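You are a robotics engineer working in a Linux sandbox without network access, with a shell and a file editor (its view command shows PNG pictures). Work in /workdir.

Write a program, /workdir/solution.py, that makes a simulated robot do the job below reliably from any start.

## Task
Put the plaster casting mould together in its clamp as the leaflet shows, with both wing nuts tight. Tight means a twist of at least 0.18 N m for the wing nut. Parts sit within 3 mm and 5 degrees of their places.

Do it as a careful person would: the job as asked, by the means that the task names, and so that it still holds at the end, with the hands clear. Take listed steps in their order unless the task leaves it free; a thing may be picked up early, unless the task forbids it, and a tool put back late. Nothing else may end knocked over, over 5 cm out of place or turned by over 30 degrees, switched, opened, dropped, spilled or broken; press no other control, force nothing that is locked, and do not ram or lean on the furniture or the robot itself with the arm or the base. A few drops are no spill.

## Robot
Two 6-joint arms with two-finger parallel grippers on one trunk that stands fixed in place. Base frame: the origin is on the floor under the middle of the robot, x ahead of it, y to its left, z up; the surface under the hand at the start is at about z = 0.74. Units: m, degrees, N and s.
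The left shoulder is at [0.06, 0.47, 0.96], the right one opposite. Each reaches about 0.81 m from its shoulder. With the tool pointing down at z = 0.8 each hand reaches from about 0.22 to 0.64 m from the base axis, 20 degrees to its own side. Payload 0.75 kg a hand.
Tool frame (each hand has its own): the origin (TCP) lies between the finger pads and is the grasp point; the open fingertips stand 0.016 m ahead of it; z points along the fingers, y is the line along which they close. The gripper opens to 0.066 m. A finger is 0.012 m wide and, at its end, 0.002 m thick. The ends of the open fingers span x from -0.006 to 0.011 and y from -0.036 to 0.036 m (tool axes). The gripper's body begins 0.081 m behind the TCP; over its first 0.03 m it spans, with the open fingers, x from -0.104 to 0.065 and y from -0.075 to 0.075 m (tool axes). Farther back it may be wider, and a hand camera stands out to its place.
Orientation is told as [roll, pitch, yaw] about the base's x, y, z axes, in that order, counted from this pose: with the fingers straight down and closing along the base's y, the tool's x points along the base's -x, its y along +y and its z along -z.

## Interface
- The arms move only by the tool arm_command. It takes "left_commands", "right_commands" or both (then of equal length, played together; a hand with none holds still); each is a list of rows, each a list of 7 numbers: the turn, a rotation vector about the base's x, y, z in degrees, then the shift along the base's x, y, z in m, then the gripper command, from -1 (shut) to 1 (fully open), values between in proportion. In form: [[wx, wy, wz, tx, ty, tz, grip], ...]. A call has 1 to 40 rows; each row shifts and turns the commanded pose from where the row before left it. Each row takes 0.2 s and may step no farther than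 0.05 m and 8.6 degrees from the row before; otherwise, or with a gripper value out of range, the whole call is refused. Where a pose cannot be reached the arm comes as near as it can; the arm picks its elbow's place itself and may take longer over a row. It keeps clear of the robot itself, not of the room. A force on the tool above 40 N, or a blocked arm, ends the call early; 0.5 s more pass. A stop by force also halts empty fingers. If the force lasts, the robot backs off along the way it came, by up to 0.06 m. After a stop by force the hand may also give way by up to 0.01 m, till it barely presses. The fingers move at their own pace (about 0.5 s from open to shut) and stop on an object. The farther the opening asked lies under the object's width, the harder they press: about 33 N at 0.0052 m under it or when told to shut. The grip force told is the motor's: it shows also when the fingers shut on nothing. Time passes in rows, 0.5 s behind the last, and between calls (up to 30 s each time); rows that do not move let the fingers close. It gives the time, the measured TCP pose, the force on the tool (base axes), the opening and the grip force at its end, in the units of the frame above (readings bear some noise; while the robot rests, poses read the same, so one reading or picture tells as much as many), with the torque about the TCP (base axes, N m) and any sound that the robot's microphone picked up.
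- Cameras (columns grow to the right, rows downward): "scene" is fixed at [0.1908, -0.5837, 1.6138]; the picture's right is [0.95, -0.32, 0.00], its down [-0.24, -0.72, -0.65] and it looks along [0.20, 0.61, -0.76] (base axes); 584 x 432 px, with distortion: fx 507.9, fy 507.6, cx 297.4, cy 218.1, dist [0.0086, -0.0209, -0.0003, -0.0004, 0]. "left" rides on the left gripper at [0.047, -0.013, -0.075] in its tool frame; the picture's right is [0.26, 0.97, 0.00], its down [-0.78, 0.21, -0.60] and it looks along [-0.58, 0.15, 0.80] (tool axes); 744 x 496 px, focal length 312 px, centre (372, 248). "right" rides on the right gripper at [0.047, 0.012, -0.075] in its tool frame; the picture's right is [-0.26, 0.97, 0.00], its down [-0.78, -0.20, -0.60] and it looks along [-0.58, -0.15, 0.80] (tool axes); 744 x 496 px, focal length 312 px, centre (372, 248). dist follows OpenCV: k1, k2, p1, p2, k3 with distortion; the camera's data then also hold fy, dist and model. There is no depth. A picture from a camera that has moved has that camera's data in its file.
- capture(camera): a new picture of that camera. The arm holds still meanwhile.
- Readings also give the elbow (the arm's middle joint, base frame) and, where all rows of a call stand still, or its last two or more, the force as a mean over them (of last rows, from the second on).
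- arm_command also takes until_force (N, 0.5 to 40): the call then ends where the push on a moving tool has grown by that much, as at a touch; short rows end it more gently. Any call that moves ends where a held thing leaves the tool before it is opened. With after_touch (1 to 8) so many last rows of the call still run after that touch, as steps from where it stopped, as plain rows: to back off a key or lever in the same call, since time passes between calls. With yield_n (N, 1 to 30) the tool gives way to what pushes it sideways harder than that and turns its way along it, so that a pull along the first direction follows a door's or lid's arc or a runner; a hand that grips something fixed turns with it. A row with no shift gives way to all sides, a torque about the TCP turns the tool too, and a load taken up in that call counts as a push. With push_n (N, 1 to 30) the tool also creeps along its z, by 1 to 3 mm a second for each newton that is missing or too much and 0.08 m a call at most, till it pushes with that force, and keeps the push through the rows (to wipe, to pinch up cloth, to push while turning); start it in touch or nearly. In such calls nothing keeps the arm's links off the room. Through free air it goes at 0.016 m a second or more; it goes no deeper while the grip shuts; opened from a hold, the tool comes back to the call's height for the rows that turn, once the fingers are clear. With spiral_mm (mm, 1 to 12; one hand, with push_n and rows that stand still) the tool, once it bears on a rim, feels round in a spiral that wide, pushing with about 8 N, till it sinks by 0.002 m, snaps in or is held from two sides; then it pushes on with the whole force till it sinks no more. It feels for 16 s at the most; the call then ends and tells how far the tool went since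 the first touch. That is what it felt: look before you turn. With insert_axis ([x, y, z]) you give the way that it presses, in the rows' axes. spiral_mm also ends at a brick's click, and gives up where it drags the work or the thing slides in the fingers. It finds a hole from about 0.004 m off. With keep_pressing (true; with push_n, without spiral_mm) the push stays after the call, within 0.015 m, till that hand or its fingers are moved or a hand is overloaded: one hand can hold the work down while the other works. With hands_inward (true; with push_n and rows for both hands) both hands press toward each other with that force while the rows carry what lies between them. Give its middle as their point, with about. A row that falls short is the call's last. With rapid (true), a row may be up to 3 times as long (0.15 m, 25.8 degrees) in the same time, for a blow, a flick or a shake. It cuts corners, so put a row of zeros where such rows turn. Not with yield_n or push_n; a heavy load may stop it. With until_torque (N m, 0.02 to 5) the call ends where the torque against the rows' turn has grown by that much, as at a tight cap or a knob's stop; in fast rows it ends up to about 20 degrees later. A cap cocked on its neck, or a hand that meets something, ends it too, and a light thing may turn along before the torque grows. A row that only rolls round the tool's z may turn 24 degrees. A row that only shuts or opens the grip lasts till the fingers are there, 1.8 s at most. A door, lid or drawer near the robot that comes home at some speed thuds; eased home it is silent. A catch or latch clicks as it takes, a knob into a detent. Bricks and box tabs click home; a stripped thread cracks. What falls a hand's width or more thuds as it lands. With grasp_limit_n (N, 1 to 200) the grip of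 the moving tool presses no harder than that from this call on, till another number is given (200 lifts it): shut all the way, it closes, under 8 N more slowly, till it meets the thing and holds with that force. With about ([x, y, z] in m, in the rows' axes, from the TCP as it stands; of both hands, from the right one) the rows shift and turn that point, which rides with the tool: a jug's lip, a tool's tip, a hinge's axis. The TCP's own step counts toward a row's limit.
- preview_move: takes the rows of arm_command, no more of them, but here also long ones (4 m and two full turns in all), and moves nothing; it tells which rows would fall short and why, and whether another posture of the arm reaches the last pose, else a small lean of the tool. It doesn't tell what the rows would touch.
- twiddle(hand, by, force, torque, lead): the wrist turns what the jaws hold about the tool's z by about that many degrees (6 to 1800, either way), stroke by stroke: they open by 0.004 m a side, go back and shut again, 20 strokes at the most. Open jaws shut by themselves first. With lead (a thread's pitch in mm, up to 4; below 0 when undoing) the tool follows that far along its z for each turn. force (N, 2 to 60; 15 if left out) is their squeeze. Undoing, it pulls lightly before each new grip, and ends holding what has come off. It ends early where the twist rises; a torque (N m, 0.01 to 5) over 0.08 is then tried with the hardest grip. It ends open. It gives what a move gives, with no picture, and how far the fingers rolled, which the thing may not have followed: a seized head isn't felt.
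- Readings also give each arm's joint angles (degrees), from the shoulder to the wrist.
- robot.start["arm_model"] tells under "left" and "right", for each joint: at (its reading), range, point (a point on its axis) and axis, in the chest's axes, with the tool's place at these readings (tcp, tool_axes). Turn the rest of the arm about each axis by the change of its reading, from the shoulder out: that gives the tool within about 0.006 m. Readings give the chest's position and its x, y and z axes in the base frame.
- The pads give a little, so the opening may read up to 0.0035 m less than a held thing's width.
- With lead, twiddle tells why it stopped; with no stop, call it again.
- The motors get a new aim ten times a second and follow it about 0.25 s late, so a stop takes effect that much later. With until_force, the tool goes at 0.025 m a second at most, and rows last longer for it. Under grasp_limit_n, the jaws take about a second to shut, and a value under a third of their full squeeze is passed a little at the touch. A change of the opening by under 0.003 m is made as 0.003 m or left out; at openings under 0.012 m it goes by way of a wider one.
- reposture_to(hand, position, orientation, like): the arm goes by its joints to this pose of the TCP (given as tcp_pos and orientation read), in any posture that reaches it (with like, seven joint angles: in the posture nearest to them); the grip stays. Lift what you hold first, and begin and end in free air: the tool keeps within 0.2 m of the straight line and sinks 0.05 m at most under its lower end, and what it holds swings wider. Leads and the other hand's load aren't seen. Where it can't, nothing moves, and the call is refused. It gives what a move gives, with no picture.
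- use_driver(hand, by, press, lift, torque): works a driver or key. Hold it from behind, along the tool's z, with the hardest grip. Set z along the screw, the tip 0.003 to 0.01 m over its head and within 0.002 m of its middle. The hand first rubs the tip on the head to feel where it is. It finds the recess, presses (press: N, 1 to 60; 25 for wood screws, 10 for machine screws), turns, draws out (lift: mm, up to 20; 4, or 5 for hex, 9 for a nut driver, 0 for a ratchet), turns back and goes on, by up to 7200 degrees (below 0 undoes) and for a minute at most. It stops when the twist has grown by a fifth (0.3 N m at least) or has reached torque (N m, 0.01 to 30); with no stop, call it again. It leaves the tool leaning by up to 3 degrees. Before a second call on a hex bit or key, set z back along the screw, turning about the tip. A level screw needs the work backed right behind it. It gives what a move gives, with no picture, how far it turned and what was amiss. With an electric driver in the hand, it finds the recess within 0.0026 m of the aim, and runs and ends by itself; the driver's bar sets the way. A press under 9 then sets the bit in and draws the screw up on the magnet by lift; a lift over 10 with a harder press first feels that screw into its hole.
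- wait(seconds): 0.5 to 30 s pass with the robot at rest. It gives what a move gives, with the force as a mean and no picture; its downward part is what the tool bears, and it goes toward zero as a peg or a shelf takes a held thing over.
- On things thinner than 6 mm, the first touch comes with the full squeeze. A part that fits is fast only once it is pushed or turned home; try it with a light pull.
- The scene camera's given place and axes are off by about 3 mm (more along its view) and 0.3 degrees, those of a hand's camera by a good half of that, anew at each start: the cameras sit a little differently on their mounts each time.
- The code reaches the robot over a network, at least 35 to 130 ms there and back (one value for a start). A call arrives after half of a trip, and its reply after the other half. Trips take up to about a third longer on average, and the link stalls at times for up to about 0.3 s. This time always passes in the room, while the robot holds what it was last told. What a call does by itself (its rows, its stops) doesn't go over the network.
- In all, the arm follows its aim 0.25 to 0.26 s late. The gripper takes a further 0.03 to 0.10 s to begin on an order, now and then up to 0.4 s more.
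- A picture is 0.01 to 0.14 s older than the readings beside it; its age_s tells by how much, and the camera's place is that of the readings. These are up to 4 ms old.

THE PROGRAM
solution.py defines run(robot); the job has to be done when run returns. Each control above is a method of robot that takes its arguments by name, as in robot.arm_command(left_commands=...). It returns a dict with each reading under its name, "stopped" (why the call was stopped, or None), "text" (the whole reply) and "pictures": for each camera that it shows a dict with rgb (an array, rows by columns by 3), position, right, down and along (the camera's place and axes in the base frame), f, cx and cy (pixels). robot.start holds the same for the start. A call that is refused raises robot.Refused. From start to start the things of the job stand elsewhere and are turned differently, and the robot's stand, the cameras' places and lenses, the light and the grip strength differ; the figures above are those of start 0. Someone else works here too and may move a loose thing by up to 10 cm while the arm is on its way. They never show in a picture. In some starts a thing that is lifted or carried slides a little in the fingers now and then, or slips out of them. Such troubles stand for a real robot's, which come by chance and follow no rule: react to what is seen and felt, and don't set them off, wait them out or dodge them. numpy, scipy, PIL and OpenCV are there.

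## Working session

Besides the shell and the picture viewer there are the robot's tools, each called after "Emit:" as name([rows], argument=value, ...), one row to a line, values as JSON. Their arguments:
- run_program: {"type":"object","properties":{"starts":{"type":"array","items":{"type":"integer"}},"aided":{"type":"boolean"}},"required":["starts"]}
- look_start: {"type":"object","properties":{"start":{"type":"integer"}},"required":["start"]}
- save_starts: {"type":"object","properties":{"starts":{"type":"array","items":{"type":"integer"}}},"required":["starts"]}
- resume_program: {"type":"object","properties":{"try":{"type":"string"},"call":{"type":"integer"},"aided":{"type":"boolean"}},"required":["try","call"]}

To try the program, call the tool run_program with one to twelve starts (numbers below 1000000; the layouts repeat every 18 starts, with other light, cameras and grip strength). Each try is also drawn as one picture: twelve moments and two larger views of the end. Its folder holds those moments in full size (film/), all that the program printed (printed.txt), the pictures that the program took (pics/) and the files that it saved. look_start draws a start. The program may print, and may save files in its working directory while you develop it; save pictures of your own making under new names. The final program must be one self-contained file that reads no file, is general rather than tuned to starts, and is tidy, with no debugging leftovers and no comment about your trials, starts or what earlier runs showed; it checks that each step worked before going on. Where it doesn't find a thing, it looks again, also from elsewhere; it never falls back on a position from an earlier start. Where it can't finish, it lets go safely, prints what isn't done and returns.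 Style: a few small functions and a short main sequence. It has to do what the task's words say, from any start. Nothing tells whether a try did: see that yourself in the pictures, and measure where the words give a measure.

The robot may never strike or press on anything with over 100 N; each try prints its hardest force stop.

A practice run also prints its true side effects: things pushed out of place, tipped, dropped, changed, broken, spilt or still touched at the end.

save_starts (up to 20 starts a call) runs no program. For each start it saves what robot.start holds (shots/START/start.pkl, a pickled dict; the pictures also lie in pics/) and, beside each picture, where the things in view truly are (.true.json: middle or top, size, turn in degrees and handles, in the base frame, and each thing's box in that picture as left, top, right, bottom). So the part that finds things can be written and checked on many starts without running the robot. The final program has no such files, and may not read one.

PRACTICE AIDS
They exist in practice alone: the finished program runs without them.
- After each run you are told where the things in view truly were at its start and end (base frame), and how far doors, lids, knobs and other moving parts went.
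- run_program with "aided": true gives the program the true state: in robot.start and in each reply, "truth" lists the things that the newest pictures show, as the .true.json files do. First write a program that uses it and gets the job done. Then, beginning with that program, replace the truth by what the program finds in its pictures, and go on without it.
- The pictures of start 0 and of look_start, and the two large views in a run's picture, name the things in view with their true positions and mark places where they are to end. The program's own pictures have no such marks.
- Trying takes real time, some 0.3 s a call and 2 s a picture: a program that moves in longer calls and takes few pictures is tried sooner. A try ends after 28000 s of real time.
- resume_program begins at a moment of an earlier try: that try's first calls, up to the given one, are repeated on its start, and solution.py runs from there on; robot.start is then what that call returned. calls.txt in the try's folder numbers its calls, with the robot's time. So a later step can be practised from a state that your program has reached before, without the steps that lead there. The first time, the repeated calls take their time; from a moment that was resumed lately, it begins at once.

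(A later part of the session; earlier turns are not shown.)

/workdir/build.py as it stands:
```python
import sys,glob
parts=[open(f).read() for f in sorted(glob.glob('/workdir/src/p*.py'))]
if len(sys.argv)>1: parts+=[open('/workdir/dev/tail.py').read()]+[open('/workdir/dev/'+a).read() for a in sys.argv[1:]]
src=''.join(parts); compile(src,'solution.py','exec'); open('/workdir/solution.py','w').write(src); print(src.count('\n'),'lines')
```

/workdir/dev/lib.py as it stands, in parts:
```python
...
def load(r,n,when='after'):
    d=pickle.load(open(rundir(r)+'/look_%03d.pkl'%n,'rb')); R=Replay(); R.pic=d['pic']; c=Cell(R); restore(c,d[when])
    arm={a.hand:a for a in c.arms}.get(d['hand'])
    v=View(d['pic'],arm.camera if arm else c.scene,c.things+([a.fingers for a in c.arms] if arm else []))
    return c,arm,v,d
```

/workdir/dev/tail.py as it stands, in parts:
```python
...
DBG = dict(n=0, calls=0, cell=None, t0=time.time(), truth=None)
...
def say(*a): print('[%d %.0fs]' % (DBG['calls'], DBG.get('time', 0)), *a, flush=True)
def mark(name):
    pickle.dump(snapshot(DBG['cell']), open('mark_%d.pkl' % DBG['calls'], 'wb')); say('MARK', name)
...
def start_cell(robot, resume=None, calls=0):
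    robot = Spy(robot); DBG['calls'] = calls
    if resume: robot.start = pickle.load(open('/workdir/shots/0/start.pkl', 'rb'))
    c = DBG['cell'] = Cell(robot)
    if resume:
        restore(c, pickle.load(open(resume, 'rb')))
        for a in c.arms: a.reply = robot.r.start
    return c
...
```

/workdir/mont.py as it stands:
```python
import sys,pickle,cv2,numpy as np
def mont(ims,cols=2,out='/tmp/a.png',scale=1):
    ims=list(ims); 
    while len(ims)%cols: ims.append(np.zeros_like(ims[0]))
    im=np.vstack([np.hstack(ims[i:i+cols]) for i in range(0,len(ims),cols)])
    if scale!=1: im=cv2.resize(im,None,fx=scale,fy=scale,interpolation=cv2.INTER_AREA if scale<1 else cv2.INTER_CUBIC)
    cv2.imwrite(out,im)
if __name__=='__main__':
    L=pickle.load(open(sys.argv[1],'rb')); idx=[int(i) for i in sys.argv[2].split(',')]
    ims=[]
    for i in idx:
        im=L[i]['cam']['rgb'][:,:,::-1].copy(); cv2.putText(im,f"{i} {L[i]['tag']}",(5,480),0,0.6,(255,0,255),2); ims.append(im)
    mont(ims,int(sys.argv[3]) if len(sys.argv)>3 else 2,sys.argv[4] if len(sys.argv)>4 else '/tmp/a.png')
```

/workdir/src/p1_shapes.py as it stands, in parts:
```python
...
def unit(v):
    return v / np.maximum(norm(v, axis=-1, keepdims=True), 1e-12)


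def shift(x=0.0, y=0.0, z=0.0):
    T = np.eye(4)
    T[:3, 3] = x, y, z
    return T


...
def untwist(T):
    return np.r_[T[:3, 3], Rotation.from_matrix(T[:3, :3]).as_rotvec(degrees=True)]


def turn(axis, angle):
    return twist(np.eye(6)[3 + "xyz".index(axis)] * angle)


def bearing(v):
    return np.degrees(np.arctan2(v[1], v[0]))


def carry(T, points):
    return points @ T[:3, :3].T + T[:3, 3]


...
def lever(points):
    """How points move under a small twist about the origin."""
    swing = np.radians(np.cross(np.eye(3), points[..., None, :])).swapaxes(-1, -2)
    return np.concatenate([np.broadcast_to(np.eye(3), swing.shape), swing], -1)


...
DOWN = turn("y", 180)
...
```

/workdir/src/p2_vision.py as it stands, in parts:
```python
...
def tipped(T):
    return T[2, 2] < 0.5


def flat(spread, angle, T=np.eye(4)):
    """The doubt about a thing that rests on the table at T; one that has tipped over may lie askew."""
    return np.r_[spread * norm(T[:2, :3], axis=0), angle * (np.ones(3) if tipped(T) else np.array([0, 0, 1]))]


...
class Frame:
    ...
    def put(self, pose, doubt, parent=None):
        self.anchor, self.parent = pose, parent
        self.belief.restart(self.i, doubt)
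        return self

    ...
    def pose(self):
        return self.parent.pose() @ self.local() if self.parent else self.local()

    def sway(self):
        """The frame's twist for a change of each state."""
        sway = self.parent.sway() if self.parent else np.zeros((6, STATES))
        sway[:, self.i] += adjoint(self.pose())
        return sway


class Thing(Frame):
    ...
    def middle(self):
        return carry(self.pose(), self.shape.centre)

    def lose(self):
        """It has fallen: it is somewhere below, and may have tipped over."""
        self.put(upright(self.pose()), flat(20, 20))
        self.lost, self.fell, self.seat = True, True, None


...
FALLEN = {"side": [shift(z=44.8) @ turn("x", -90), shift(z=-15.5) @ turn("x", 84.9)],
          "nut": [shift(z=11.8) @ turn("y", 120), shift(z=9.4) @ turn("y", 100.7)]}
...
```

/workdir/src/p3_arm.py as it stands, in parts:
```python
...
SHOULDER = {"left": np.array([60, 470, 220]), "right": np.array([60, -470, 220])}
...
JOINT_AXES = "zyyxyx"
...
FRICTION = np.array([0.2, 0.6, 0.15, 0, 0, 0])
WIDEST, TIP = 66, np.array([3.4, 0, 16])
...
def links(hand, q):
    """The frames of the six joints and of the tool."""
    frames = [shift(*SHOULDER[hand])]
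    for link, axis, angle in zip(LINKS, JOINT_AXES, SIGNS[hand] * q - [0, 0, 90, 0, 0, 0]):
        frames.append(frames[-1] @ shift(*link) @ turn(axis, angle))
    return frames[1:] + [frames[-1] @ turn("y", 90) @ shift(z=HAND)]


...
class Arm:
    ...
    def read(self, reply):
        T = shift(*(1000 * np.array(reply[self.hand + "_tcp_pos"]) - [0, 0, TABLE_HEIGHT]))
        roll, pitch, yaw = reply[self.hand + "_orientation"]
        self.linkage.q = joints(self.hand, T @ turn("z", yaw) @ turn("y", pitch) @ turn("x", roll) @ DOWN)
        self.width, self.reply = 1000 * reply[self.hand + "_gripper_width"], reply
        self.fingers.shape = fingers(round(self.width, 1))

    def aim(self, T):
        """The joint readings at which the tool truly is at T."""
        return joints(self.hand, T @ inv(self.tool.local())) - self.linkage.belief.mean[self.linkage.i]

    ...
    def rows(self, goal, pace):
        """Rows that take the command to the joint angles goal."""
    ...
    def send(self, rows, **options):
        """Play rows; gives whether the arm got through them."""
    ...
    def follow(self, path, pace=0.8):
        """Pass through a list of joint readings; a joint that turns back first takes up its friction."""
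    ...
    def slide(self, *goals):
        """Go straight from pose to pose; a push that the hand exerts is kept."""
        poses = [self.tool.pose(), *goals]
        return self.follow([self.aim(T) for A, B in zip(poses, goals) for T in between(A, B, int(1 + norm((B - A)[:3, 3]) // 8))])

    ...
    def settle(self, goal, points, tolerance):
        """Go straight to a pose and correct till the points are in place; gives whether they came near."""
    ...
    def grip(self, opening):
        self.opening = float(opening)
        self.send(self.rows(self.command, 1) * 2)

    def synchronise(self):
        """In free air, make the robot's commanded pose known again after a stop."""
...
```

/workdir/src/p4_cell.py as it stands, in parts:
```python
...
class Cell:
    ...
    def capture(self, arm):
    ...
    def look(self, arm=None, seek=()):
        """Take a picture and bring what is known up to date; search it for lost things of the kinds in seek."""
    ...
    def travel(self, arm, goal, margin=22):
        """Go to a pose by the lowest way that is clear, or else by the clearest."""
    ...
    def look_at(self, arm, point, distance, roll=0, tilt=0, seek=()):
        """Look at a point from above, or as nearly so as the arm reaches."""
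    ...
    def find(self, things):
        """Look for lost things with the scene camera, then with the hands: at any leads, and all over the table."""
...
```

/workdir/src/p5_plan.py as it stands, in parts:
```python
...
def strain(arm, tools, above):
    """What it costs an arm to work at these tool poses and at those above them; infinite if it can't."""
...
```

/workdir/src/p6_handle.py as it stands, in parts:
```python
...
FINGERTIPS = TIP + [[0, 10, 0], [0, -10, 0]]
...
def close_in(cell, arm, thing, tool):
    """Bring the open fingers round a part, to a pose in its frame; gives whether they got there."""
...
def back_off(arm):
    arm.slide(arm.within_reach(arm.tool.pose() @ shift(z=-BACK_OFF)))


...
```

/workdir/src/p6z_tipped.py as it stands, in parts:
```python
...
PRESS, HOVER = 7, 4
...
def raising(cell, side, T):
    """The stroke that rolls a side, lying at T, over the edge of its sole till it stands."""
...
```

```bash
cd /workdir/dev; cat e13.py; cat e14.py | tail -n +7; ls ../runs | tail -60 | tr '\n' ' '; cat ../runs/028*/printed.txt | cut -c1-200 | head -40
```

```text
def run(robot):
    c=start_cell(robot,'/workdir/runs/027_start22/mark_161.pkl',161)
    for a in c.arms:
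        a.read(robot.start); a.command=a.linkage.q; a.in_step=False
    a=c.arms[1]
    th=min([t for t in c.things if t.kind=='side'],key=lambda t:norm(t.middle()[:2]-[364,-143]))
    P=th.pose(); say(untwist(P))
    def tool(P,theta,depth,tilt=30):
        heel=shift(0,44.8,0)
        point=carry(P@heel@turn('x',theta)@inv(heel),np.array([0,44.8-8,70-depth]))
        R=P@turn('x',90)@turn('z',90)@turn('y',tilt)@DOWN
        R[:3,3]=point
        return R@shift(*-np.array([8.3,0,16.4]))
    a.opening=42
    c.travel(a,shift(z=30)@tool(P,0,-12))
    c.look(a); P=th.pose()
    a.settle(tool(P,0,-4),FINGERTIPS,1.5)
    c.look(a); P=th.pose()
    a.slide(tool(P,0,2))
    say(truth_of('side'))
    for k in range(5):
        a.slide(shift(0,6,4)@a.tool.pose())
        c.capture(a); say(k,truth_of('side'),a.reply['right_contact_force'],carry(a.tool.pose(),np.array([8.3,0,16.4])))
        c.look(a)
    mark('end')
    P=th.pose()
    A,B=np.array([0,22.5,8.]),np.array([0,37,73.])
    y=unit(B-A); z=np.array([0,y[2],-y[1]])
    def frame(s):
        G=np.eye(4); G[:3,1]=s*y; G[:3,2]=z; G[:3,0]=np.cross(s*y,z); G[:3,3]=(A+B)/2
        return G@shift(*-TIP)
    heel=shift(0,44.8,0)
    def part(P,yaw,theta):
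        m=shift(*carry(P,th.shape.centre))
        return m@turn('z',yaw)@inv(m)@P@heel@turn('x',theta)@inv(heel)
    def cost(s,yaw):
        Ts=np.array([part(P,y,0)@frame(s) for y in np.linspace(0,yaw,8)]+[part(P,yaw,t)@frame(s) for t in range(5,76,5)])
        q=a.aim(Ts)
        return strain(a,Ts,Ts).max()+abs(yaw)/60+np.abs(np.diff(q[8:],axis=0)).max()/10
    best=sorted((float(cost(s,y)),s,y) for s in (1,-1) for y in range(-180,181,10))
    say(best[:6]); _,s,Y=best[0]; G=frame(s)
    say([a.aim(part(P,*k)@G).round() for k in ((0,0),(Y,0),(Y,40),(Y,75))])
    a.opening=66
    c.travel(a,P@G@shift(z=-45))
    for back in (20,2):
        c.look(a); P=th.pose()
        a.settle(P@G@shift(z=-back),FINGERTIPS,1.5)
    c.look(a)
    a.slide(shift(z=-10)@a.tool.pose())
    say('pressed',a.reply['right_contact_force'],untwist(inv(P@G)@a.tool.pose()))
    a.opening=0.
    a.send(a.rows(a.command,1)*8,grasp_limit_n=4)
    say('w',a.width,a.reply['right_grasp_force'],a.reply['right_contact_force'])
    c.look(a); say(truth_of('side'))
    T0=a.tool.pose(); G2=inv(P)@T0
    sag=a.command-a.linkage.q
    for k,way in enumerate([[(y,0) for y in np.linspace(0,Y,10)[1:]],[(Y,t) for t in range(5,26,5)],[(Y,t) for t in range(30,51,5)],[(Y,t) for t in range(55,76,5)]]):
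        rows=[]
        for w in way: rows+=a.rows(a.aim(shift(z=-10)@part(P,*w)@G2),0.8)
        a.send(rows)
        c.look(a); say(k,truth_of('side'),a.reply['right_contact_force'],'w',a.width,untwist(inv(part(P,*w)@G2)@a.tool.pose()))
    a.send(a.rows(a.aim(a.tool.pose()),0.3))
    a.grip(66)
    a.slide(a.tool.pose()@shift(z=-40)); c.look(a); say(truth_of('side'))
    mark('end')
024_start19 024_start21 024_start22 024_start24 024_start25 024_start26 024_start28 024_start29 024_start30 024_start32 024_start33 024_start34 025_start19 025_start21 025_start22 025_start24 025_start25 025_start30 025_start32 025_start34 026_start22 027_start22 028_start22 029_start22 030_start22 031_start22 032_start22 033_start36 033_start37 033_start38 033_start39 033_start40 033_start41 033_start43 033_start52 034_start22 035_start22 036_start22 037_start22 038_start22 039_start22 040_start22 041_start22 042_start54 042_start56 042_start59 042_start60 042_start61 042_start63 042_start67 042_start70 043_start67 044_start55 044_start57 044_start60 044_start61 044_start62 044_start66 044_start67 044_start70 [148 0s] fit 1.0 [ 362.1 -143.4    1.1    1.2   -4.3    0.4]
[148 0s] 0 0 [ 0.1  0.  -1. ] local z of tool z 0.00 0.22082085555894015 [ 48.  33. 101.  -5.  44. -39.]
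[148 0s] 0 30 [ 0.1 -0.5 -0.9] local z of tool z -0.50 0.1172973392865061 [ 56.  50.  74. -21.  81. -25.]
[148 0s] 0 45 [ 0.1 -0.7 -0.7] local z of tool z -0.71 0.12651279449725766 [ 59.  61.  57. -26. 100. -25.]
[148 0s] 0 -30 [ 0.1  0.5 -0.9] local z of tool z 0.50 1.752013934797799 [  37.   29.  118.   65.   25. -115.]
[148 0s] 0 -45 [ 0.   0.7 -0.7] local z of tool z 0.71 3.2210920758079316 [  30.   33.  123.   96.   38. -151.]
[148 0s] 180 0 [ 0.1  0.  -1. ] local z of tool z -0.00 1.5711427100957587 [ 48.  32. 102.  -5.  43. 140.]
[148 0s] 180 30 [ 0.1  0.5 -0.9] local z of tool z 0.50 1.2172747711908998 [ 36.  29. 119.  67.  26.  62.]
[148 0s] 180 45 [ 0.   0.7 -0.7] local z of tool z 0.71 1.41599163738918 [ 30.  33. 123.  96.  39.  27.]
[148 0s] 180 -30 [ 0.1 -0.5 -0.9] local z of tool z -0.50 2.1159158460535687 [ 56.  48.  76. -21.  80. 155.]
[148 0s] 180 -45 [ 0.1 -0.7 -0.7] local z of tool z -0.71 2.1355647039797114 [ 58.  60.  59. -26.  99. 155.]
[151 334s] score 0.8260869383811951
[153 336s]   settle 2 calls miss [-1.  -0.5  0.1] max 1.1 q [ 47.  33.  96.  -3.  52. -42.]
[154 336s] score 0.8558558821678162
[157 340s]   settle 3 calls miss [ 0.  -0.2 -0.3] max 0.2 q [ 47.  35.  96.  -2.  49. -44.]
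[158 340s] look 1 right le79 si86 nu97 nu85 jump [ 0.1 -1.  -0.1 -0.1 -0.1  0. ] 0.5s
[159 342s] w 0.0 20.2
[160 342s] look 2 right le79 si?32 nu66 jump [ 0.3 -1.  -1.1 -0.   0.1  0.1] 1.7s
[161 345s] w 0.0 20.3
[162 345s] look 3 right le79 si100 si100 nu83 jump [-0.4 -1.9 -2.3  0.1  0.4 -0.9] 0.6s
[162 345s] [(35, 55.0, 0), (67, 180.0, 0), (67, 90.0, 0), (15, -1.0, 90)]
[162 345s] MARK end
```

```bash
cd /workdir/dev; cat > e21.py <<'EOF'
def tr_side(th):
    m=th.middle(); x=min([x for x in DBG['truth'] if 'side' in x['name']],key=lambda x:norm(np.array(x['centre'][:2])*1000-m[:2]))
    return (np.array(x['centre'])*1000-[0,0,740]).round(1).tolist(), x['yaw'], x['tilt']
def run(robot):
    c=start_cell(robot,'/workdir/runs/027_start22/mark_161.pkl',161)
    for a in c.arms:
        a.read(robot.start); a.command=a.linkage.q; a.in_step=False
    a=c.arms[1]
    th=min([t for t in c.things if t.kind=='side'],key=lambda t:norm(t.middle()[:2]-[364,-143])); th.fell=True
    a.grip(66); a.slide(shift(z=40)@a.tool.pose()); a.synchronise(); c.look(a)
    # mitre pinch
    def tool(P,point,heading,tilt,flip=0):
        return shift(*carry(P,np.array(point,float)))@turn('z',bearing(P[:3,2])+heading)@turn('y',tilt)@turn('z',flip)@DOWN@shift(*-TIP)
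    best=lambda f: min((f(fl) for fl in (0,180)),key=lambda T:float(strain(a,T,T)))
    P=th.pose(); say(untwist(P),tr_side(th))
    T=best(lambda fl:tool(P,(0,28,40),0,0,fl)); a.opening=66.
    say('close',close_in(c,a,th,inv(P)@T))
    a.opening=0.; a.send(a.rows(a.command,1)*8,grasp_limit_n=8); say('w',a.width,a.reply['right_grasp_force'],a.reply['right_contact_force'],untwist(inv(T)@a.tool.pose()))
    a.slide(shift(z=15)@a.tool.pose()); c.capture(a); say('lifted w',a.width,tr_side(th))
    a.slide(shift(z=-12)@a.tool.pose()); a.opening=66.; a.send(a.rows(a.command,1)*3,grasp_limit_n=200); back_off(a); c.look(a)
    for hc,tilt in ((19,20),):
        P=th.pose(); a.opening=40.
        edge=np.array([4.9*np.cos(np.radians(tilt)),4.9*np.sin(np.radians(tilt))])
        def at(theta,push,fl):
            heel=shift(0,44.8,0); Q=P@shift(z=-push)@heel@turn('x',theta)@inv(heel)
            p=carry(inv(P)@Q,np.array([0,44.8-hc,70.]))+[0,-edge[1],edge[0]]
            return tool(P,p,0,tilt,fl)
        fl=min((0,180),key=lambda fl:float(strain(a,at(0,0,fl),at(0,0,fl))))
        say('close',close_in(c,a,th,inv(P)@at(0,-5,fl))); P=th.pose(); c.look(a); P=th.pose()
        a.settle(at(0,-3,fl),FINGERTIPS,0.8); c.look(a); say(tr_side(th))
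        for way in ([(0,2),(0,4)],[(3,8),(6,12)],[(9,16),(12,20)],[(16,24),(20,28)],[(25,31),(30,33)]):
            a.follow([a.aim(at(*w,fl)) for w in way],0.1); c.look(a) if way[0][0]==0 else c.capture(a); say(way[-1],tr_side(th),untwist(inv(at(*way[-1],fl))@a.tool.pose()))
        c.look(a)
    mark('end')
EOF
cd ..; python build.py e21.py
```

```text
1816 lines
```

Emit:
resume_program(try="027_start22", call=161, aided=true)

```text
start 22: the program ran to its end; ended at 374 s after 40 calls; force stops 0; side effects: none; picture: runs/045_start22/film.png
truly, at the start (base frame, m): mould foot middle [0.351, 0.371, 0.754], turned -149.0 degrees; mould side middle [0.571, -0.103, 0.775], turned 55.0 degrees; mould side middle [0.397, 0.222, 0.775], turned -6.0 degrees; mould side middle [0.486, 0.025, 0.775], turned 168.0 degrees; mould side middle [0.385, -0.091, 0.775], turned 62.0 degrees; pouring collar middle [0.39, 0.63, 0.751], turned -61.0 degrees; clamp bar middle [0.683, 0.358, 0.746], turned 83.0 degrees; wing nut middle [0.692, 0.111, 0.75], turned 162.0 degrees; wing nut middle [0.405, 0.107, 0.75], turned 135.0 degrees
truly, at the end (base frame, m): mould foot middle [0.535, 0.249, 0.772], turned -180.0 degrees; mould side middle [0.571, -0.103, 0.775], turned 55.0 degrees; mould side middle [0.535, 0.279, 0.807], turned 180.0 degrees; mould side middle [0.565, 0.249, 0.807], turned 90.0 degrees; mould side middle [0.36, -0.137, 0.755], turned -1.0 degrees; pouring collar middle [0.39, 0.63, 0.751], turned -61.0 degrees; clamp bar middle [0.683, 0.358, 0.746], turned 83.0 degrees; wing nut middle [0.319, 0.002, 0.75], turned -148.0 degrees; wing nut middle [0.405, 0.107, 0.75], turned 135.0 degrees
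[165 335s] look 1 right cl93 le79 fo78 si100 si100 nu96 nu93 jump [-1.2 -1.3  0.5 -0.4 -0.1  0.4] 0.7s
[165 335s] [ 365.7 -107.1   44.9   -1.3  127.6 -126.7] ([364.0, -143.0, 15.0], 0.0, 90)
[167 337s] look 2 right cl89 le79 si96 si98 nu98 nu91 jump [ 0.3 -0.9 -0.  -0.1 -0.2 -0.2] 0.5s
[168 339s]   settle 1 calls miss [-1.1 -2.1  0. ] max 2.3 q [ 47.  33.  95.  -2.  54. -43.]
[169 339s] look 3 right cl83 le79 si97 nu98 nu87 jump [ 0.3 -1.4 -0.7 -0.1 -0.1  0. ] 0.5s
[170 341s]   settle 1 calls miss [-0.4 -1.1 -1.3] max 1.3 q [ 47.  35.  96.  -2.  50. -43.]
[170 341s] close True
[171 344s] w 53.6 7.8 [-0.1, 1.7, 5.6] [-0.5 -0.8  0.3  0.3 -0.2 -0.1]
[172 345s] STOPPED stopped in row 2 (right hand): the held thing left the tool; the commanded pose is now the measured one
[173 345s] lifted w 34.3 ([364.0, -143.0, 15.0], 0.0, 90)
[177 350s] look 4 right cl92 le79 fo78 si100 si100 nu96 nu90 jump [-0.3 -1.8 -1.4 -0.1  0.1  0. ] 0.6s
[180 354s] look 5 right cl87 le79 fo82 co85 si97 si97 si72 si58 nu93 nu85 jump [ 1.5 -0.3  0.   0.   0.1  0.1] 0.8s
[182 357s]   settle 2 calls miss [-0.8 -0.2 -0.1] max 0.9 q [ 35.  23. 116.  29.  34. -80.]
[183 357s] look 6 right cl87 le79 fo82 co58 si96 si92 si54 si24 nu90 nu79 jump [ 0.5 -0.8 -1.5 -0.1  0.   0. ] 0.8s
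[184 359s]   settle 1 calls miss [0.7 0.1 1.9] max 1.0 q [ 36.  27. 116.  31.  31. -81.]
[184 359s] close True
[185 359s] look 7 right cl81 le79 fo92 co?33 si84 si63 si13 nu76 nu77 jump [ 0.5 -1.  -1.  -0.  -0.   0. ] 1.2s
[189 363s]   settle 4 calls miss [-0.4  0.5 -0.8] max 0.8 q [ 36.  27. 115.  31.  32. -82.]
[190 363s] look 8 right cl83 le79 fo84 co?45 si70 si89 si52 si15 nu80 nu78 jump [ 0.2 -0.9 -1.7  0.1 -0.  -0. ] 1.2s
[190 363s] ([360.0, -141.0, 15.0], 0.0, 90)
[192 366s] look 9 right cl82 le79 fo80 co?31 si92 si47 si15 nu82 nu77 jump [ 0.7 -1.  -1.3  0.  -0.1 -0. ] 1.2s
[192 366s] (0, 4) ([360.0, -140.0, 15.0], 0.0, 90) [ 4.6  2.7  1.2 -0.3  0.3  0.1]
[194 369s] (6, 12) ([360.0, -137.0, 15.0], -1.0, 90) [-1.3  0.6  0.5 -0.1  0.3  0.3]
[196 371s] (12, 20) ([360.0, -137.0, 15.0], -1.0, 90) [ 0.7 -0.  -0.1 -0.   0.1 -0.1]
[198 372s] (20, 28) ([360.0, -137.0, 15.0], -1.0, 90) [-0.1  1.  -0.5 -0.1  0.1 -0.2]
[200 374s] (30, 33) ([360.0, -137.0, 15.0], -1.0, 90) [-1.2 -0.7 -0.2  0.1 -0.1  0. ]
[201 374s] look 10 right cl98 le79 fo80 co94 si100 si100 si60 si62 nu95 nu81 jump [-0.2  0.7  0.1 -0.   0.   0.1] 0.9s
[201 374s] MARK end
```

```bash
cd /workdir/dev; sed -n 4,40p e18.py | cut -c1-260; echo ------; cat e20.py | cut -c1-200 | head -20; grep -l -i "stiff" *.py ../old/* 2>/dev/null | head
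```

```text
def topple(c,th):
    P=th.pose(); y0,y1=12,52; a=c.arms[1]
    tool=lambda y,z,o: P@shift(0,y,z)@turn('z',90+o[0])@turn('x',o[1])@turn('y',o[2])@DOWN@shift(*-TIP)
    o=min(product((0,180),range(-30,31,10),range(-30,31,10)),key=lambda o:sum(strain(a,tool(y,62,o),tool(y,100,o)) for y in (y0,y1))+abs(o[1])+abs(o[2]))
    a.opening=0.; c.travel(a,tool(y0,100,o)); a.slide(tool(y0,62,o),tool(y1,64,o),tool(y1,120,o)); a.grip(66)
    th.put(P@shift(y=44.8)@FALLEN['side'][0],flat(6,4,FALLEN['side'][0])); c.look_at(a,th.middle(),240,0,10)
def run(robot):
    c=start_cell(robot,'/workdir/runs/038_start22/mark_615.pkl',615)
    for a in c.arms:
        a.read(robot.start); a.command=a.linkage.q; a.in_step=False
    a=c.arms[1]; c.margin=3
    th=next(t for t in c.things if t.kind=='side' and tipped(t.pose()))
    c.look_at(a,th.middle(),260,0,10); c.find([th])
    for press,du,push in ((7,0,0),(7,0,0),(14,0,0),(14,-3,0),(20,0,0),(0,0,6),(0,0,12)):
      try:
        if not tipped(th.pose()): topple(c,th)
        b=raising(c,th,th.pose()); tool=inv(th.pose())@b.tool; a.opening=0
        close_in(c,a,th,inv(th.pose())@shift(z=HOVER)@b.tool); P=th.pose(); T=P@shift(z=du)@tool; ahead=-unit(P[:3,2]*[1,1,0])
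        say('START',press,du,push,'tip',carry(inv(P)@a.tool.pose(),TIP),'F',a.reply['right_contact_force'],tr_side(th),'tool z',inv(P)[:3,:3]@T[:3,2])
        sag=a.command-a.linkage.q
        for f,up in ((0,0),(6,0),(12,-1),(18,-3),(24,-7),(30,-10)):
            if push:
                if f==0: last=np.zeros(3); rows=[[0]*6+[-1]]*12
                else: now=f*ahead+[0,0,up]; rows=[[0,0,0,*map(float,(now-last)/3000),-1]]*3; last=now
                a.send(rows,push_n=push)
            else: a.send(a.rows(a.aim(shift(*(f*ahead+[0,0,up-press]))@T)+sag,0.08))
            c.capture(a); say('STAGE',f,'tip',carry(inv(P)@a.tool.pose(),TIP),'F',a.reply['right_contact_force'],tr_side(th))
        a.command=a.linkage.q if push else a.command
        a.send(a.rows(a.aim(shift(*(45*ahead+[0,0,40]))@T)+sag,0.3)); a.synchronise(); a.opening=66
        c.look_at(a,th.middle(),240,0,10); say('END',tr_side(th))
        if th.lost: c.find([th])
      except Trouble as e: print('Trouble',e); a.opening=66; c.find([th])
    mark('end')
------
import re
def run(robot):
    c=start_cell(robot); c.park(); rs=np.random.default_rng(0); out=[]
    for k in range(500):
        a=c.arms[k%2]; s=1 if a.hand=='left' else -1
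        y,z=s*rs.uniform(-200,520),rs.choice([10,60,150,250]); p=np.array([370,y,z])
        if y*s<-60: p[0]=330
        T=shift(*p)@turn('z',bearing(p-SHOULDER[a.hand]))@turn('y',-rs.uniform(-15,50))@turn('x',rs.uniform(-25,25))@turn('z',rs.uniform(-150,150))@DOWN
        Ts=[shift(x=-6*i)@T for i in range(34)]
        if not all(a.reaches(t) for t in Ts[:20]): continue
        poses=[links(a.hand,q)[-1] for q in np.linspace(a.command,joints(a.hand,T),7)]+Ts[1:]
        rows=[[*map(float,np.r_[untwist(B@inv(A))[3:],(B-A)[:3,3]/1000]),1.0] for A,B in zip(poses,poses[1:])]
        try: r=robot.preview_move(**{a.hand+'_commands':rows})
        except robot.Refused as e: print(e); continue
        out.append((a.hand,poses[1:],r['text']))
        if len(out)<4: print(r['text'][:600])
    pickle.dump(out,open('probe.pkl','wb')); print(len(out))
```

```bash
cd /workdir/dev; cat > e22.py <<'EOF'
def run(robot):
    c=start_cell(robot,'/workdir/runs/027_start22/mark_161.pkl',161)
    for a in c.arms:
        a.read(robot.start); a.command=a.linkage.q; a.in_step=False
    a=c.arms[1]; out=[]
    a.grip(66); a.slide(shift(z=60)@a.tool.pose()); a.synchronise(); a.opening=0.
    def rec(tag): out.append((tag,a.command.copy(),a.linkage.q.copy(),a.reply['right_contact_force'],a.reply['right_torque'],a.reply['right_joint angles'],a.reply['time_s']))
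    rs=np.random.default_rng(0)
    for p,tilt,lean,roll in (((420,-330),0,0,0),((560,-330),25,0,0),((400,-300),10,25,60)):
        p=np.array([*p,0.]); T=shift(*p)@turn('z',bearing(p-SHOULDER['right']))@turn('y',-tilt)@turn('x',lean)@turn('z',roll)@DOWN@shift(*-TIP)
        c.travel(a,shift(z=60)@T); q0=a.command.copy()
        for k in range(10):
            a.send(a.rows(q0+rs.uniform(-3,3,6),1)); rec('air'); a.read(c.robot.wait(seconds=1.5)); rec('airw')
        for j in range(6):
            a.send(a.rows(q0,1)*1); a.read(c.robot.wait(seconds=1.5)); rec('pre')
            a.send(a.rows(q0+np.eye(6)[j]*(-4 if j in(1,2) else 4),1)); rec('step')
        a.settle(shift(z=3)@T,FINGERTIPS,1); q0=a.command.copy()
        for k in range(22):
            d=rs.uniform(-1,1,6)*[1.5,0,0,4,2.5,3]
            q=q0+a.aim(shift(z=-rs.uniform(7,13))@T)-a.aim(T)+d
            a.send(a.rows(q,0.5)); a.read(c.robot.wait(seconds=1)); rec('press')
            if a.reply['stopped'] or not a.in_step: break
        a.slide(shift(z=50)@a.tool.pose()); a.synchronise()
    pickle.dump(out,open('ident.pkl','wb'))
EOF
cd ..; python build.py e22.py
```

```text
1806 lines
```

Emit:
resume_program(try="027_start22", call=161)

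```text
start 22: the program ran to its end; ended at 638 s after 228 calls; force stops 1, the hardest at 46 N; side effects: none; picture: runs/046_start22/film.png
truly, at the start (base frame, m): mould foot middle [0.351, 0.371, 0.754], turned -149.0 degrees; mould side middle [0.571, -0.103, 0.775], turned 55.0 degrees; mould side middle [0.397, 0.222, 0.775], turned -6.0 degrees; mould side middle [0.486, 0.025, 0.775], turned 168.0 degrees; mould side middle [0.385, -0.091, 0.775], turned 62.0 degrees; pouring collar middle [0.39, 0.63, 0.751], turned -61.0 degrees; clamp bar middle [0.683, 0.358, 0.746], turned 83.0 degrees; wing nut middle [0.692, 0.111, 0.75], turned 162.0 degrees; wing nut middle [0.405, 0.107, 0.75], turned 135.0 degrees
truly, at the end (base frame, m): mould foot middle [0.535, 0.249, 0.772], turned -180.0 degrees; mould side middle [0.571, -0.103, 0.775], turned 55.0 degrees; mould side middle [0.535, 0.279, 0.807], turned 180.0 degrees; mould side middle [0.565, 0.249, 0.807], turned 90.0 degrees; mould side middle [0.364, -0.143, 0.755], turned 0.0 degrees; pouring collar middle [0.39, 0.63, 0.751], turned -61.0 degrees; clamp bar middle [0.683, 0.358, 0.746], turned 83.0 degrees; wing nut middle [0.319, 0.002, 0.75], turned -148.0 degrees; wing nut middle [0.405, 0.107, 0.75], turned 135.0 degrees
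[208 398s]   settle 5 calls miss [ 0.6 -1.1 -1.3] max 1.4 q [ 21.  30. 111.  -2.  41.   0.]
[295 512s]   settle 3 calls miss [ 0.4 -0.5 -0.4] max 0.6 q [ 16.  37. 100.  -2.  18.   1.]
[385 632s] STOPPED stopped in row 1 (right hand): the force on the tool passed its limit at 46 N (the readings are from after the stop); the commanded pose is now the measured one
[385 632s]   settle 6 calls miss [ 0.9  2.9 -0.7] max 3.1 q [  12.   29.  119.   44.   40. -113.]
```

```bash
cd /workdir/dev; cat > /tmp/x.py <<'EOF'
from lib import *
D=pickle.load(open('/workdir/runs/046_start22/ident.pkl','rb'))
def jac(q):
    F=links('right',q); p=F[-1][:3,3]
    ax=[T[:3,'xyz'.index(a)] for T,a in zip(F,JOINT_AXES)]
    return np.array([np.r_[np.cross(a,(p-T[:3,3])/1000),a] for a,T in zip(ax,F)]).T
rows=[(t,c-q,-jac(q).T@np.r_[f,m],f) for t,c,q,f,m,ja,tm in D]
for tag in ('press','airw','air'):
  for grp in (slice(0,None),):
    R=[r for r in rows if r[0]==tag][grp]
    for j in range(6):
        x=np.array([r[1][j] for r in R]); y=np.array([r[2][j] for r in R]); k,b=np.polyfit(np.radians(x),y,1)
        print(tag,j,'k %.1f b %.2f res %.2f rangeq %.2f'%(k,b,(y-k*np.radians(x)-b).std(),x.std()))
for i,r in enumerate(rows[:56]):
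    if r[0] in('step','press') or i<8: print(r[0],r[1],r[2],r[3], D[i][-1]-D[i-1][-1])
EOF
PYTHONPATH=.:$PYTHONPATH python /tmp/x.py
```

```text
press 0 k 81.3 b -0.02 res 0.36 rangeq 0.79
press 1 k 283.6 b 2.56 res 1.16 rangeq 0.70
press 2 k 207.2 b 1.70 res 0.59 rangeq 0.35
press 3 k 17.7 b 0.04 res 0.22 rangeq 0.61
press 4 k 69.0 b -0.06 res 0.47 rangeq 0.70
press 5 k 1.5 b -0.00 res 0.07 rangeq 0.52
airw 0 k 28.3 b -0.01 res 0.26 rangeq 0.29
airw 1 k 59.8 b 0.79 res 0.47 rangeq 0.52
airw 2 k 158.2 b 1.13 res 0.69 rangeq 0.34
airw 3 k 2.0 b -0.03 res 0.15 rangeq 0.29
airw 4 k 37.5 b 0.26 res 0.60 rangeq 0.30
airw 5 k 5.3 b -0.01 res 0.05 rangeq 0.33
air 0 k 37.0 b -0.02 res 0.32 rangeq 0.33
air 1 k 56.3 b 0.74 res 0.65 rangeq 0.59
air 2 k 146.3 b 1.05 res 0.65 rangeq 0.48
air 3 k 2.7 b -0.01 res 0.16 rangeq 0.34
air 4 k 39.5 b 0.26 res 0.68 rangeq 0.30
air 5 k 4.4 b -0.00 res 0.05 rangeq 0.37
air [ 0.4 -1.4 -1.1 -0.4 -0.1  0.5] [ 0.4 -1.4 -0.9  0.1 -0.  -0. ] [0.0, -1.1, -3.5] -294.0
airw [ 0.4 -1.3 -1.  -0.4 -0.1  0.5] [-0.1 -1.2 -1.1 -0.  -0.2  0.1] [-1.1, -0.4, -2.8] 2.1000000000000227
air [ 0.2 -0.2  0.   0.3 -0.2 -0.1] [-0.   0.8  0.5 -0.   0.1 -0. ] [0.2, 0.2, 1.9] 0.7999999999999545
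airw [ 0.2 -0.2 -0.1  0.  -0.2 -0.1] [ 0.3  0.9  0.9  0.1  0.3 -0. ] [1.5, -0.3, 1.8] 2.1000000000000227
air [ 0.5 -1.6  0.3 -0.3 -0.1  0.4] [ 0.4 -0.1  2.   0.2  1.3  0. ] [6.5, 1.2, -2.6] 1.0
airw [ 0.4 -1.4 -0.1 -0.   0.1  0.1] [ 0.  -0.3  1.5  0.1  1.1  0. ] [5.2, 1.9, -2.7] 2.1000000000000227
air [-0.3 -0.5 -0.8  0.1 -0.3 -0. ] [-0.2 -0.3 -1.8 -0.2 -1.1  0. ] [-4.9, -1.2, 1.2] 0.7999999999999545
airw [-0.3 -0.6 -0.6  0.1 -0.3  0. ] [-0.2 -0.4 -1.7 -0.1 -1.   0. ] [-4.5, -1.1, 0.8] 2.1000000000000227
step [ 0.2 -0.2 -0.1  0.1 -0.3  0.2] [0.1 0.9 0.8 0.1 0.1 0.1] [1.1, 0.0, 2.1] 0.8000000000000114
step [-0.  -1.5 -0.3 -0.2 -0.1  0.4] [-0.4 -0.4  1.3 -0.1  1.  -0. ] [4.3, 2.7, -2.7] 0.8000000000000114
step [ 0.  -0.3 -1.4  0.1 -0.   0.1] [ 0.2 -0.9 -1.9 -0.1 -0.9 -0.1] [-4.2, -1.8, -0.9] 0.8000000000000114
step [ 0.  -0.3 -0.5  0.5 -0.1  0. ] [ 0.1  0.2 -0.1  0.1 -0.1  0.1] [-0.3, -0.6, 0.7] 0.8999999999999773
step [ 0.  -0.3 -0.5  0.1 -0.1  0.1] [ 0.2  0.1 -0.6  0.  -0.4 -0. ] [-1.7, -1.2, 0.8] 0.8000000000000114
step [ 0.  -0.3 -0.4 -0.2 -0.   0.7] [-0.5  0.3 -0.1 -0.1 -0.2  0. ] [-1.1, 1.0, 1.3] 0.8000000000000114
press [-0.3 -0.1 -0.4  0.  -0.2  0.3] [-0.5  0.8  0.1 -0.1 -0.1  0.1] [-1.2, 0.7, 2.2] 7.800000000000011
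press [ 0.9  0.1 -0.4  0.1  0.3 -0. ] [0.7 1.5 0.8 0.3 0.1 0. ] [0.7, -1.8, 3.4] 2.3999999999999773
press [ 0.  -0.1 -0.3  0.1  0.1  0.2] [0.2 1.3 1.2 0.2 0.3 0.1] [1.9, -0.1, 2.6] 2.6000000000000227
press [-1.   0.2 -0.4 -1.1 -0.9  0.4] [-1.8  4.9  1.1 -0.7 -0.9 -0. ] [-4.8, 3.2, 14.9] 2.3999999999999773
press [-0.8  0.6 -1.3 -0.1 -2.3  0.1] [-1.1  5.4 -2.5 -0.3 -3.6  0. ] [-14.0, -2.6, 23.3] 2.6000000000000227
press [ 0.2 -0.1 -1.   0.   0.1 -0.5] [-0.1  0.  -0.9 -0.1 -0.5 -0.1] [-2.7, -0.7, 1.3] 2.599999999999966
press [-0.3 -0.4 -0.8 -0.5 -0.   0.7] [-0.2 -0.  -0.7 -0.1 -0.4 -0. ] [-2.0, -0.1, 1.1] 2.400000000000034
press [-0.3  0.  -0.9 -0.  -0.4 -0.3] [-0.2  1.9 -1.3 -0.  -1.3  0. ] [-6.1, -1.8, 8.3] 2.3999999999999773
press [-0.8  0.2 -0.5 -1.2  0.1  0.2] [-1.6  2.1 -0.1 -0.7 -0.6 -0.1] [-4.8, 2.8, 7.0] 2.6000000000000227
press [-0.1 -0.4 -0.4 -0.1  0.   0.1] [ 0.3  0.8  0.5  0.1  0.1 -0. ] [0.6, -0.5, 1.9] 2.599999999999966
press [-0.5  0.1 -0.4 -1.  -0.1  0.8] [-1.1  2.2  0.2 -0.4 -0.5 -0. ] [-3.3, 1.7, 6.9] 2.5
press [-0.4 -0.5 -0.4 -0.1 -0.   0.2] [-0.1  0.   0.1  0.1  0.1  0.1] [0.2, 0.0, -0.1] 2.3000000000000114
press [-0.5 -0.6 -0.4  0.2 -0.2  0. ] [ 0.   0.   0.1  0.1 -0.   0.1] [0.3, -0.2, 0.1] 2.5
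press [-0.4 -0.6 -0.3 -0.2  0.2  0. ] [0.  0.2 0.5 0.  0.3 0. ] [1.0, 0.3, -0.2] 2.5
press [ 1.1  0.  -0.5  0.8 -1.2  0. ] [ 1.6  3.1 -1.6  0.7 -2.1  0.1] [-6.7, -7.1, 13.4] 2.400000000000034
press [ 0.7  0.2 -0.4  0.8 -1.3 -0. ] [ 1.3  4.2 -0.3  0.6 -1.7  0.1] [-4.8, -5.6, 15.3] 2.3999999999999773
press [ 0.7  0.1 -0.4  0.5 -0.5 -0. ] [ 0.7  2.9 -0.4  0.3 -1.1  0.1] [-4.2, -3.7, 10.1] 2.3999999999999773
press [ 0.3 -0.5 -0.5  0.1 -0.1 -0.5] [ 0.4 -0.3 -0.8  0.  -0.4 -0. ] [-1.6, -1.5, 0.3] 2.6000000000000227
press [ 0.  -0.1 -0.6  0.5 -1.7 -0. ] [ 0.2  4.3 -0.6  0.1 -2.   0.1] [-6.3, -3.1, 16.0] 2.3999999999999773
press [-0.4 -0.1 -0.5  0.1  0.1 -0. ] [-0.3  0.6 -0.4 -0.  -0.4  0.1] [-2.1, -0.1, 2.5] 2.400000000000034
press [ 0.7  0.2 -0.6  0.6 -1.  -0. ] [ 0.8  4.1  0.2  0.4 -1.3  0. ] [-3.9, -3.5, 13.8] 2.5
press [ 0.2  0.1 -0.7 -0.1 -1.4  0.3] [-0.1  4.3 -0.7 -0.  -1.9 -0. ] [-7.4, -2.0, 16.1] 2.3999999999999773
```

```bash
cd /workdir/dev; cat > e23.py <<'EOF'
STIFF=np.array([85,280,220,35,90,10.])
def tr_side(th):
    m=th.middle(); x=min([x for x in DBG['truth'] if 'side' in x['name']],key=lambda x:norm(np.array(x['centre'][:2])*1000-m[:2]))
    return (np.array(x['centre'])*1000-[0,0,740]).round().tolist(), x['yaw'], x['tilt']
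def topple(c,th):
    P=th.pose(); y0,y1=12,52; a=c.arms[1]
    tool=lambda y,z,o: P@shift(0,y,z)@turn('z',90+o[0])@turn('x',o[1])@turn('y',o[2])@DOWN@shift(*-TIP)
    o=min(product((0,180),range(-30,31,10),range(-30,31,10)),key=lambda o:sum(strain(a,tool(y,62,o),tool(y,100,o)) for y in (y0,y1))+abs(o[1])+abs(o[2]))
    a.opening=0.; c.travel(a,tool(y0,100,o)); a.slide(tool(y0,62,o),tool(y1,64,o),tool(y1,120,o)); a.grip(66)
    th.put(P@shift(y=44.8)@FALLEN['side'][0],flat(6,4,FALLEN['side'][0])); c.look_at(a,th.middle(),240,0,10)
def give(a,force):
    slope=lever(carry(a.tool.pose(),TIP))@a.linkage.sway()[:,a.linkage.i]   # mm per degree
    return slope.T@force/1000*np.degrees(1)**2/STIFF
def run(robot):
    c=start_cell(robot,'/workdir/runs/038_start22/mark_615.pkl',615)
    for a in c.arms:
        a.read(robot.start); a.command=a.linkage.q; a.in_step=False
    a=c.arms[1]; c.margin=3
    th=next(t for t in c.things if t.kind=='side' and tipped(t.pose()))
    c.look_at(a,th.middle(),260,0,10); c.find([th])
    for Fv,du in ((12,0),(12,0),(16,0),(12,2),(9,0)):
      try:
        if not tipped(th.pose()): topple(c,th)
        b=raising(c,th,th.pose()); tool=inv(th.pose())@b.tool; a.opening=0
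        close_in(c,a,th,inv(th.pose())@shift(z=HOVER)@b.tool); P=th.pose(); T=P@shift(z=du)@tool; ahead=-unit(P[:3,2]*[1,1,0]); up=np.array([0,0,1.])
        tip=lambda: carry(inv(P)@a.tool.pose(),TIP)
        def log(*k):
            c.capture(a); f=np.array(a.reply['right_contact_force']); t=tip()
            say(*k,'tip fwd %.1f h %.1f lat %.1f'%(-t[2],44.8-t[1],t[0]),'F %.1f %.1f'%(-f@ahead,f[2]),tr_side(th),a.command-a.linkage.q)
        say('START',Fv,du,'stroke vs radial',(bearing(ahead)-bearing(th.middle()-SHOULDER['right']))%360,'tool z',inv(P)[:3,:3]@T[:3,2],a.linkage.q); log('hover')
        sag=a.command-a.linkage.q-FRICTION*a.heading
        a.follow([a.aim(T)+give(a,-Fv*up)],0.1); log('press'); t0=tip()
        for k in range(9):
            a.follow([a.linkage.q+give(a,1.3*ahead)],0.3); log('push',k)
            if t0[2]-tip()[2]>7: break
        now=a.tool.pose()
        for dz in (4,8,12):
            a.send(a.rows(a.aim(shift(z=-dz)@now)+sag+give(a,-1.5*ahead-4*up)+FRICTION*[0,1,0,0,0,0],0.1)); log('down',dz)
        a.send(a.rows(a.aim(shift(*(25*ahead+[0,0,10]))@a.tool.pose())+sag,0.3)); back_off(a); a.synchronise(); a.opening=66
        th.lose(); c.find([th]); say('END',tr_side(th))
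      except Trouble as e: print('Trouble',e); a.opening=66; c.find([th])
    mark('end')
EOF
cd ..; python build.py e23.py
```

```text
1824 lines
```

Emit:
resume_program(try="038_start22", call=615, aided=true)

```text
start 22: the program ran to its end; ended at 2459 s after 203 calls; force stops 2, the hardest at 40 N; side effects: none; picture: runs/047_start22/film.png
truly, at the start (base frame, m): mould foot middle [0.351, 0.371, 0.754], turned -149.0 degrees; mould side middle [0.571, -0.103, 0.775], turned 55.0 degrees; mould side middle [0.397, 0.222, 0.775], turned -6.0 degrees; mould side middle [0.486, 0.025, 0.775], turned 168.0 degrees; mould side middle [0.385, -0.091, 0.775], turned 62.0 degrees; pouring collar middle [0.39, 0.63, 0.751], turned -61.0 degrees; clamp bar middle [0.683, 0.358, 0.746], turned 83.0 degrees; wing nut middle [0.692, 0.111, 0.75], turned 162.0 degrees; wing nut middle [0.405, 0.107, 0.75], turned 135.0 degrees
truly, at the end (base frame, m): mould foot middle [0.535, 0.249, 0.772], turned -180.0 degrees; mould side middle [0.571, -0.103, 0.775], turned 55.0 degrees; mould side middle [0.535, 0.279, 0.807], turned 180.0 degrees; mould side middle [0.565, 0.249, 0.807], turned 90.0 degrees; mould side middle [0.384, -0.411, 0.755], turned 133.0 degrees; pouring collar middle [0.39, 0.63, 0.751], turned -61.0 degrees; clamp bar middle [0.683, 0.358, 0.746], turned 83.0 degrees; wing nut middle [0.319, 0.002, 0.75], turned -148.0 degrees; wing nut middle [0.405, 0.107, 0.75], turned 135.0 degrees
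15.0], 132.0, 90)
[780 2416s] look 18 right le79 si82 nu? nu? jump [-0.  -0.6 -0.1 -0.   0.   0.1] 0.4s
[781 2418s]   settle 1 calls miss [-1.4 -0.5 -0.5] max 1.5 q [  8.  13. 128.   1.  38. -36.]
[782 2418s] look 19 right le79 si82 nu? nu? jump [ 0.2 -0.5 -0.6 -0.1 -0.   0.1] 0.3s
[785 2421s]   settle 3 calls miss [-0.6  0.3 -1.5] max 0.9 q [  8.  17. 129.   2.  34. -36.]
[785 2421s] START 9 0 stroke vs radial 210.36164843943482 tool z [0. 1. 0.] [  8.   16.5 128.7   1.6  34.2 -36.1]
[786 2421s] hover tip fwd -4.4 h 27.8 lat 0.2 F 2.7 -3.5 ([393.0, -404.0, 15.0], 132.0, 90) [-0.  -1.2 -0.2  0.   0.4  0.1]
[788 2422s] press tip fwd -1.6 h 22.4 lat -1.9 F -3.8 17.0 ([393.0, -404.0, 15.0], 132.0, 90) [ 0.4  0.7 -0.1  0.  -0.2 -0.2]
[790 2423s] push 0 tip fwd -1.6 h 22.4 lat -2.0 F -1.8 18.6 ([393.0, -404.0, 15.0], 132.0, 90) [-0.1  0.8  0.1 -0.1 -0.1 -0.2]
[792 2424s] push 1 tip fwd -1.7 h 22.4 lat -1.9 F 1.9 19.1 ([393.0, -404.0, 15.0], 132.0, 90) [-0.3  0.8  0.1 -0.2  0.2 -0.3]
[794 2425s] push 2 tip fwd -1.1 h 22.5 lat -2.0 F -1.1 16.5 ([393.0, -404.0, 15.0], 132.0, 89) [-0.5  0.9  0.2 -0.2  0.2 -0.2]
[796 2426s] push 3 tip fwd 1.3 h 22.4 lat -1.8 F 0.3 18.1 ([392.0, -405.0, 19.0], 132.0, 83) [-0.3  0.9  0.4 -0.3 -0.1  0.1]
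[798 2427s] push 4 tip fwd 1.6 h 22.3 lat -1.7 F 1.2 21.2 ([392.0, -405.0, 19.0], 132.0, 82) [-0.5  1.   0.5 -0.4  0.  -0. ]
[800 2428s] push 5 tip fwd 2.1 h 22.1 lat -1.9 F 2.6 19.4 ([391.0, -406.0, 20.0], 132.0, 80) [-0.7  1.   0.6 -0.4  0.1 -0. ]
[802 2429s] push 6 tip fwd 2.3 h 22.1 lat -1.9 F 3.6 21.5 ([391.0, -406.0, 20.0], 132.0, 80) [-0.8  1.   0.7 -0.4  0.2 -0.1]
[804 2430s] push 7 tip fwd 2.4 h 22.1 lat -1.8 F 4.8 22.2 ([391.0, -406.0, 20.0], 132.0, 80) [-1.   1.1  0.8 -0.5  0.4 -0.1]
[806 2431s] push 8 tip fwd 4.2 h 22.4 lat -1.6 F 2.7 24.2 ([390.0, -407.0, 23.0], 132.0, 76) [-1.   1.2  0.9 -0.3  0.2 -0. ]
[808 2433s] down 4 tip fwd 2.0 h 22.3 lat -1.7 F -2.2 14.2 ([392.0, -406.0, 19.0], 132.0, 82) [ 0.1  0.8 -0.2  0.2 -0.1 -0.3]
[810 2434s] down 8 tip fwd 1.6 h 22.2 lat -1.5 F -5.5 27.4 ([392.0, -406.0, 19.0], 132.0, 83) [ 0.1  1.5 -0.2  0.3 -0.8 -0.5]
[812 2435s] down 12 tip fwd -1.6 h 22.5 lat -1.2 F -7.3 37.0 ([394.0, -404.0, 15.0], 132.0, 90) [-0.2  2.2 -0.   0.2 -1.1 -0.4]
[816 2442s] look 20 scene cl81 le79 fo76 co75 ba92 si99 si?65 si92 si92 nu?11 nu?34  13.1s
[818 2459s] look 21 right le79 si86 nu? nu? jump [-0.3 -0.8  0.1 -0.  -0.1  0.1] 15.5s
[818 2459s] END ([384.0, -411.0, 15.0], 133.0, 90)
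[818 2459s] MARK end
```

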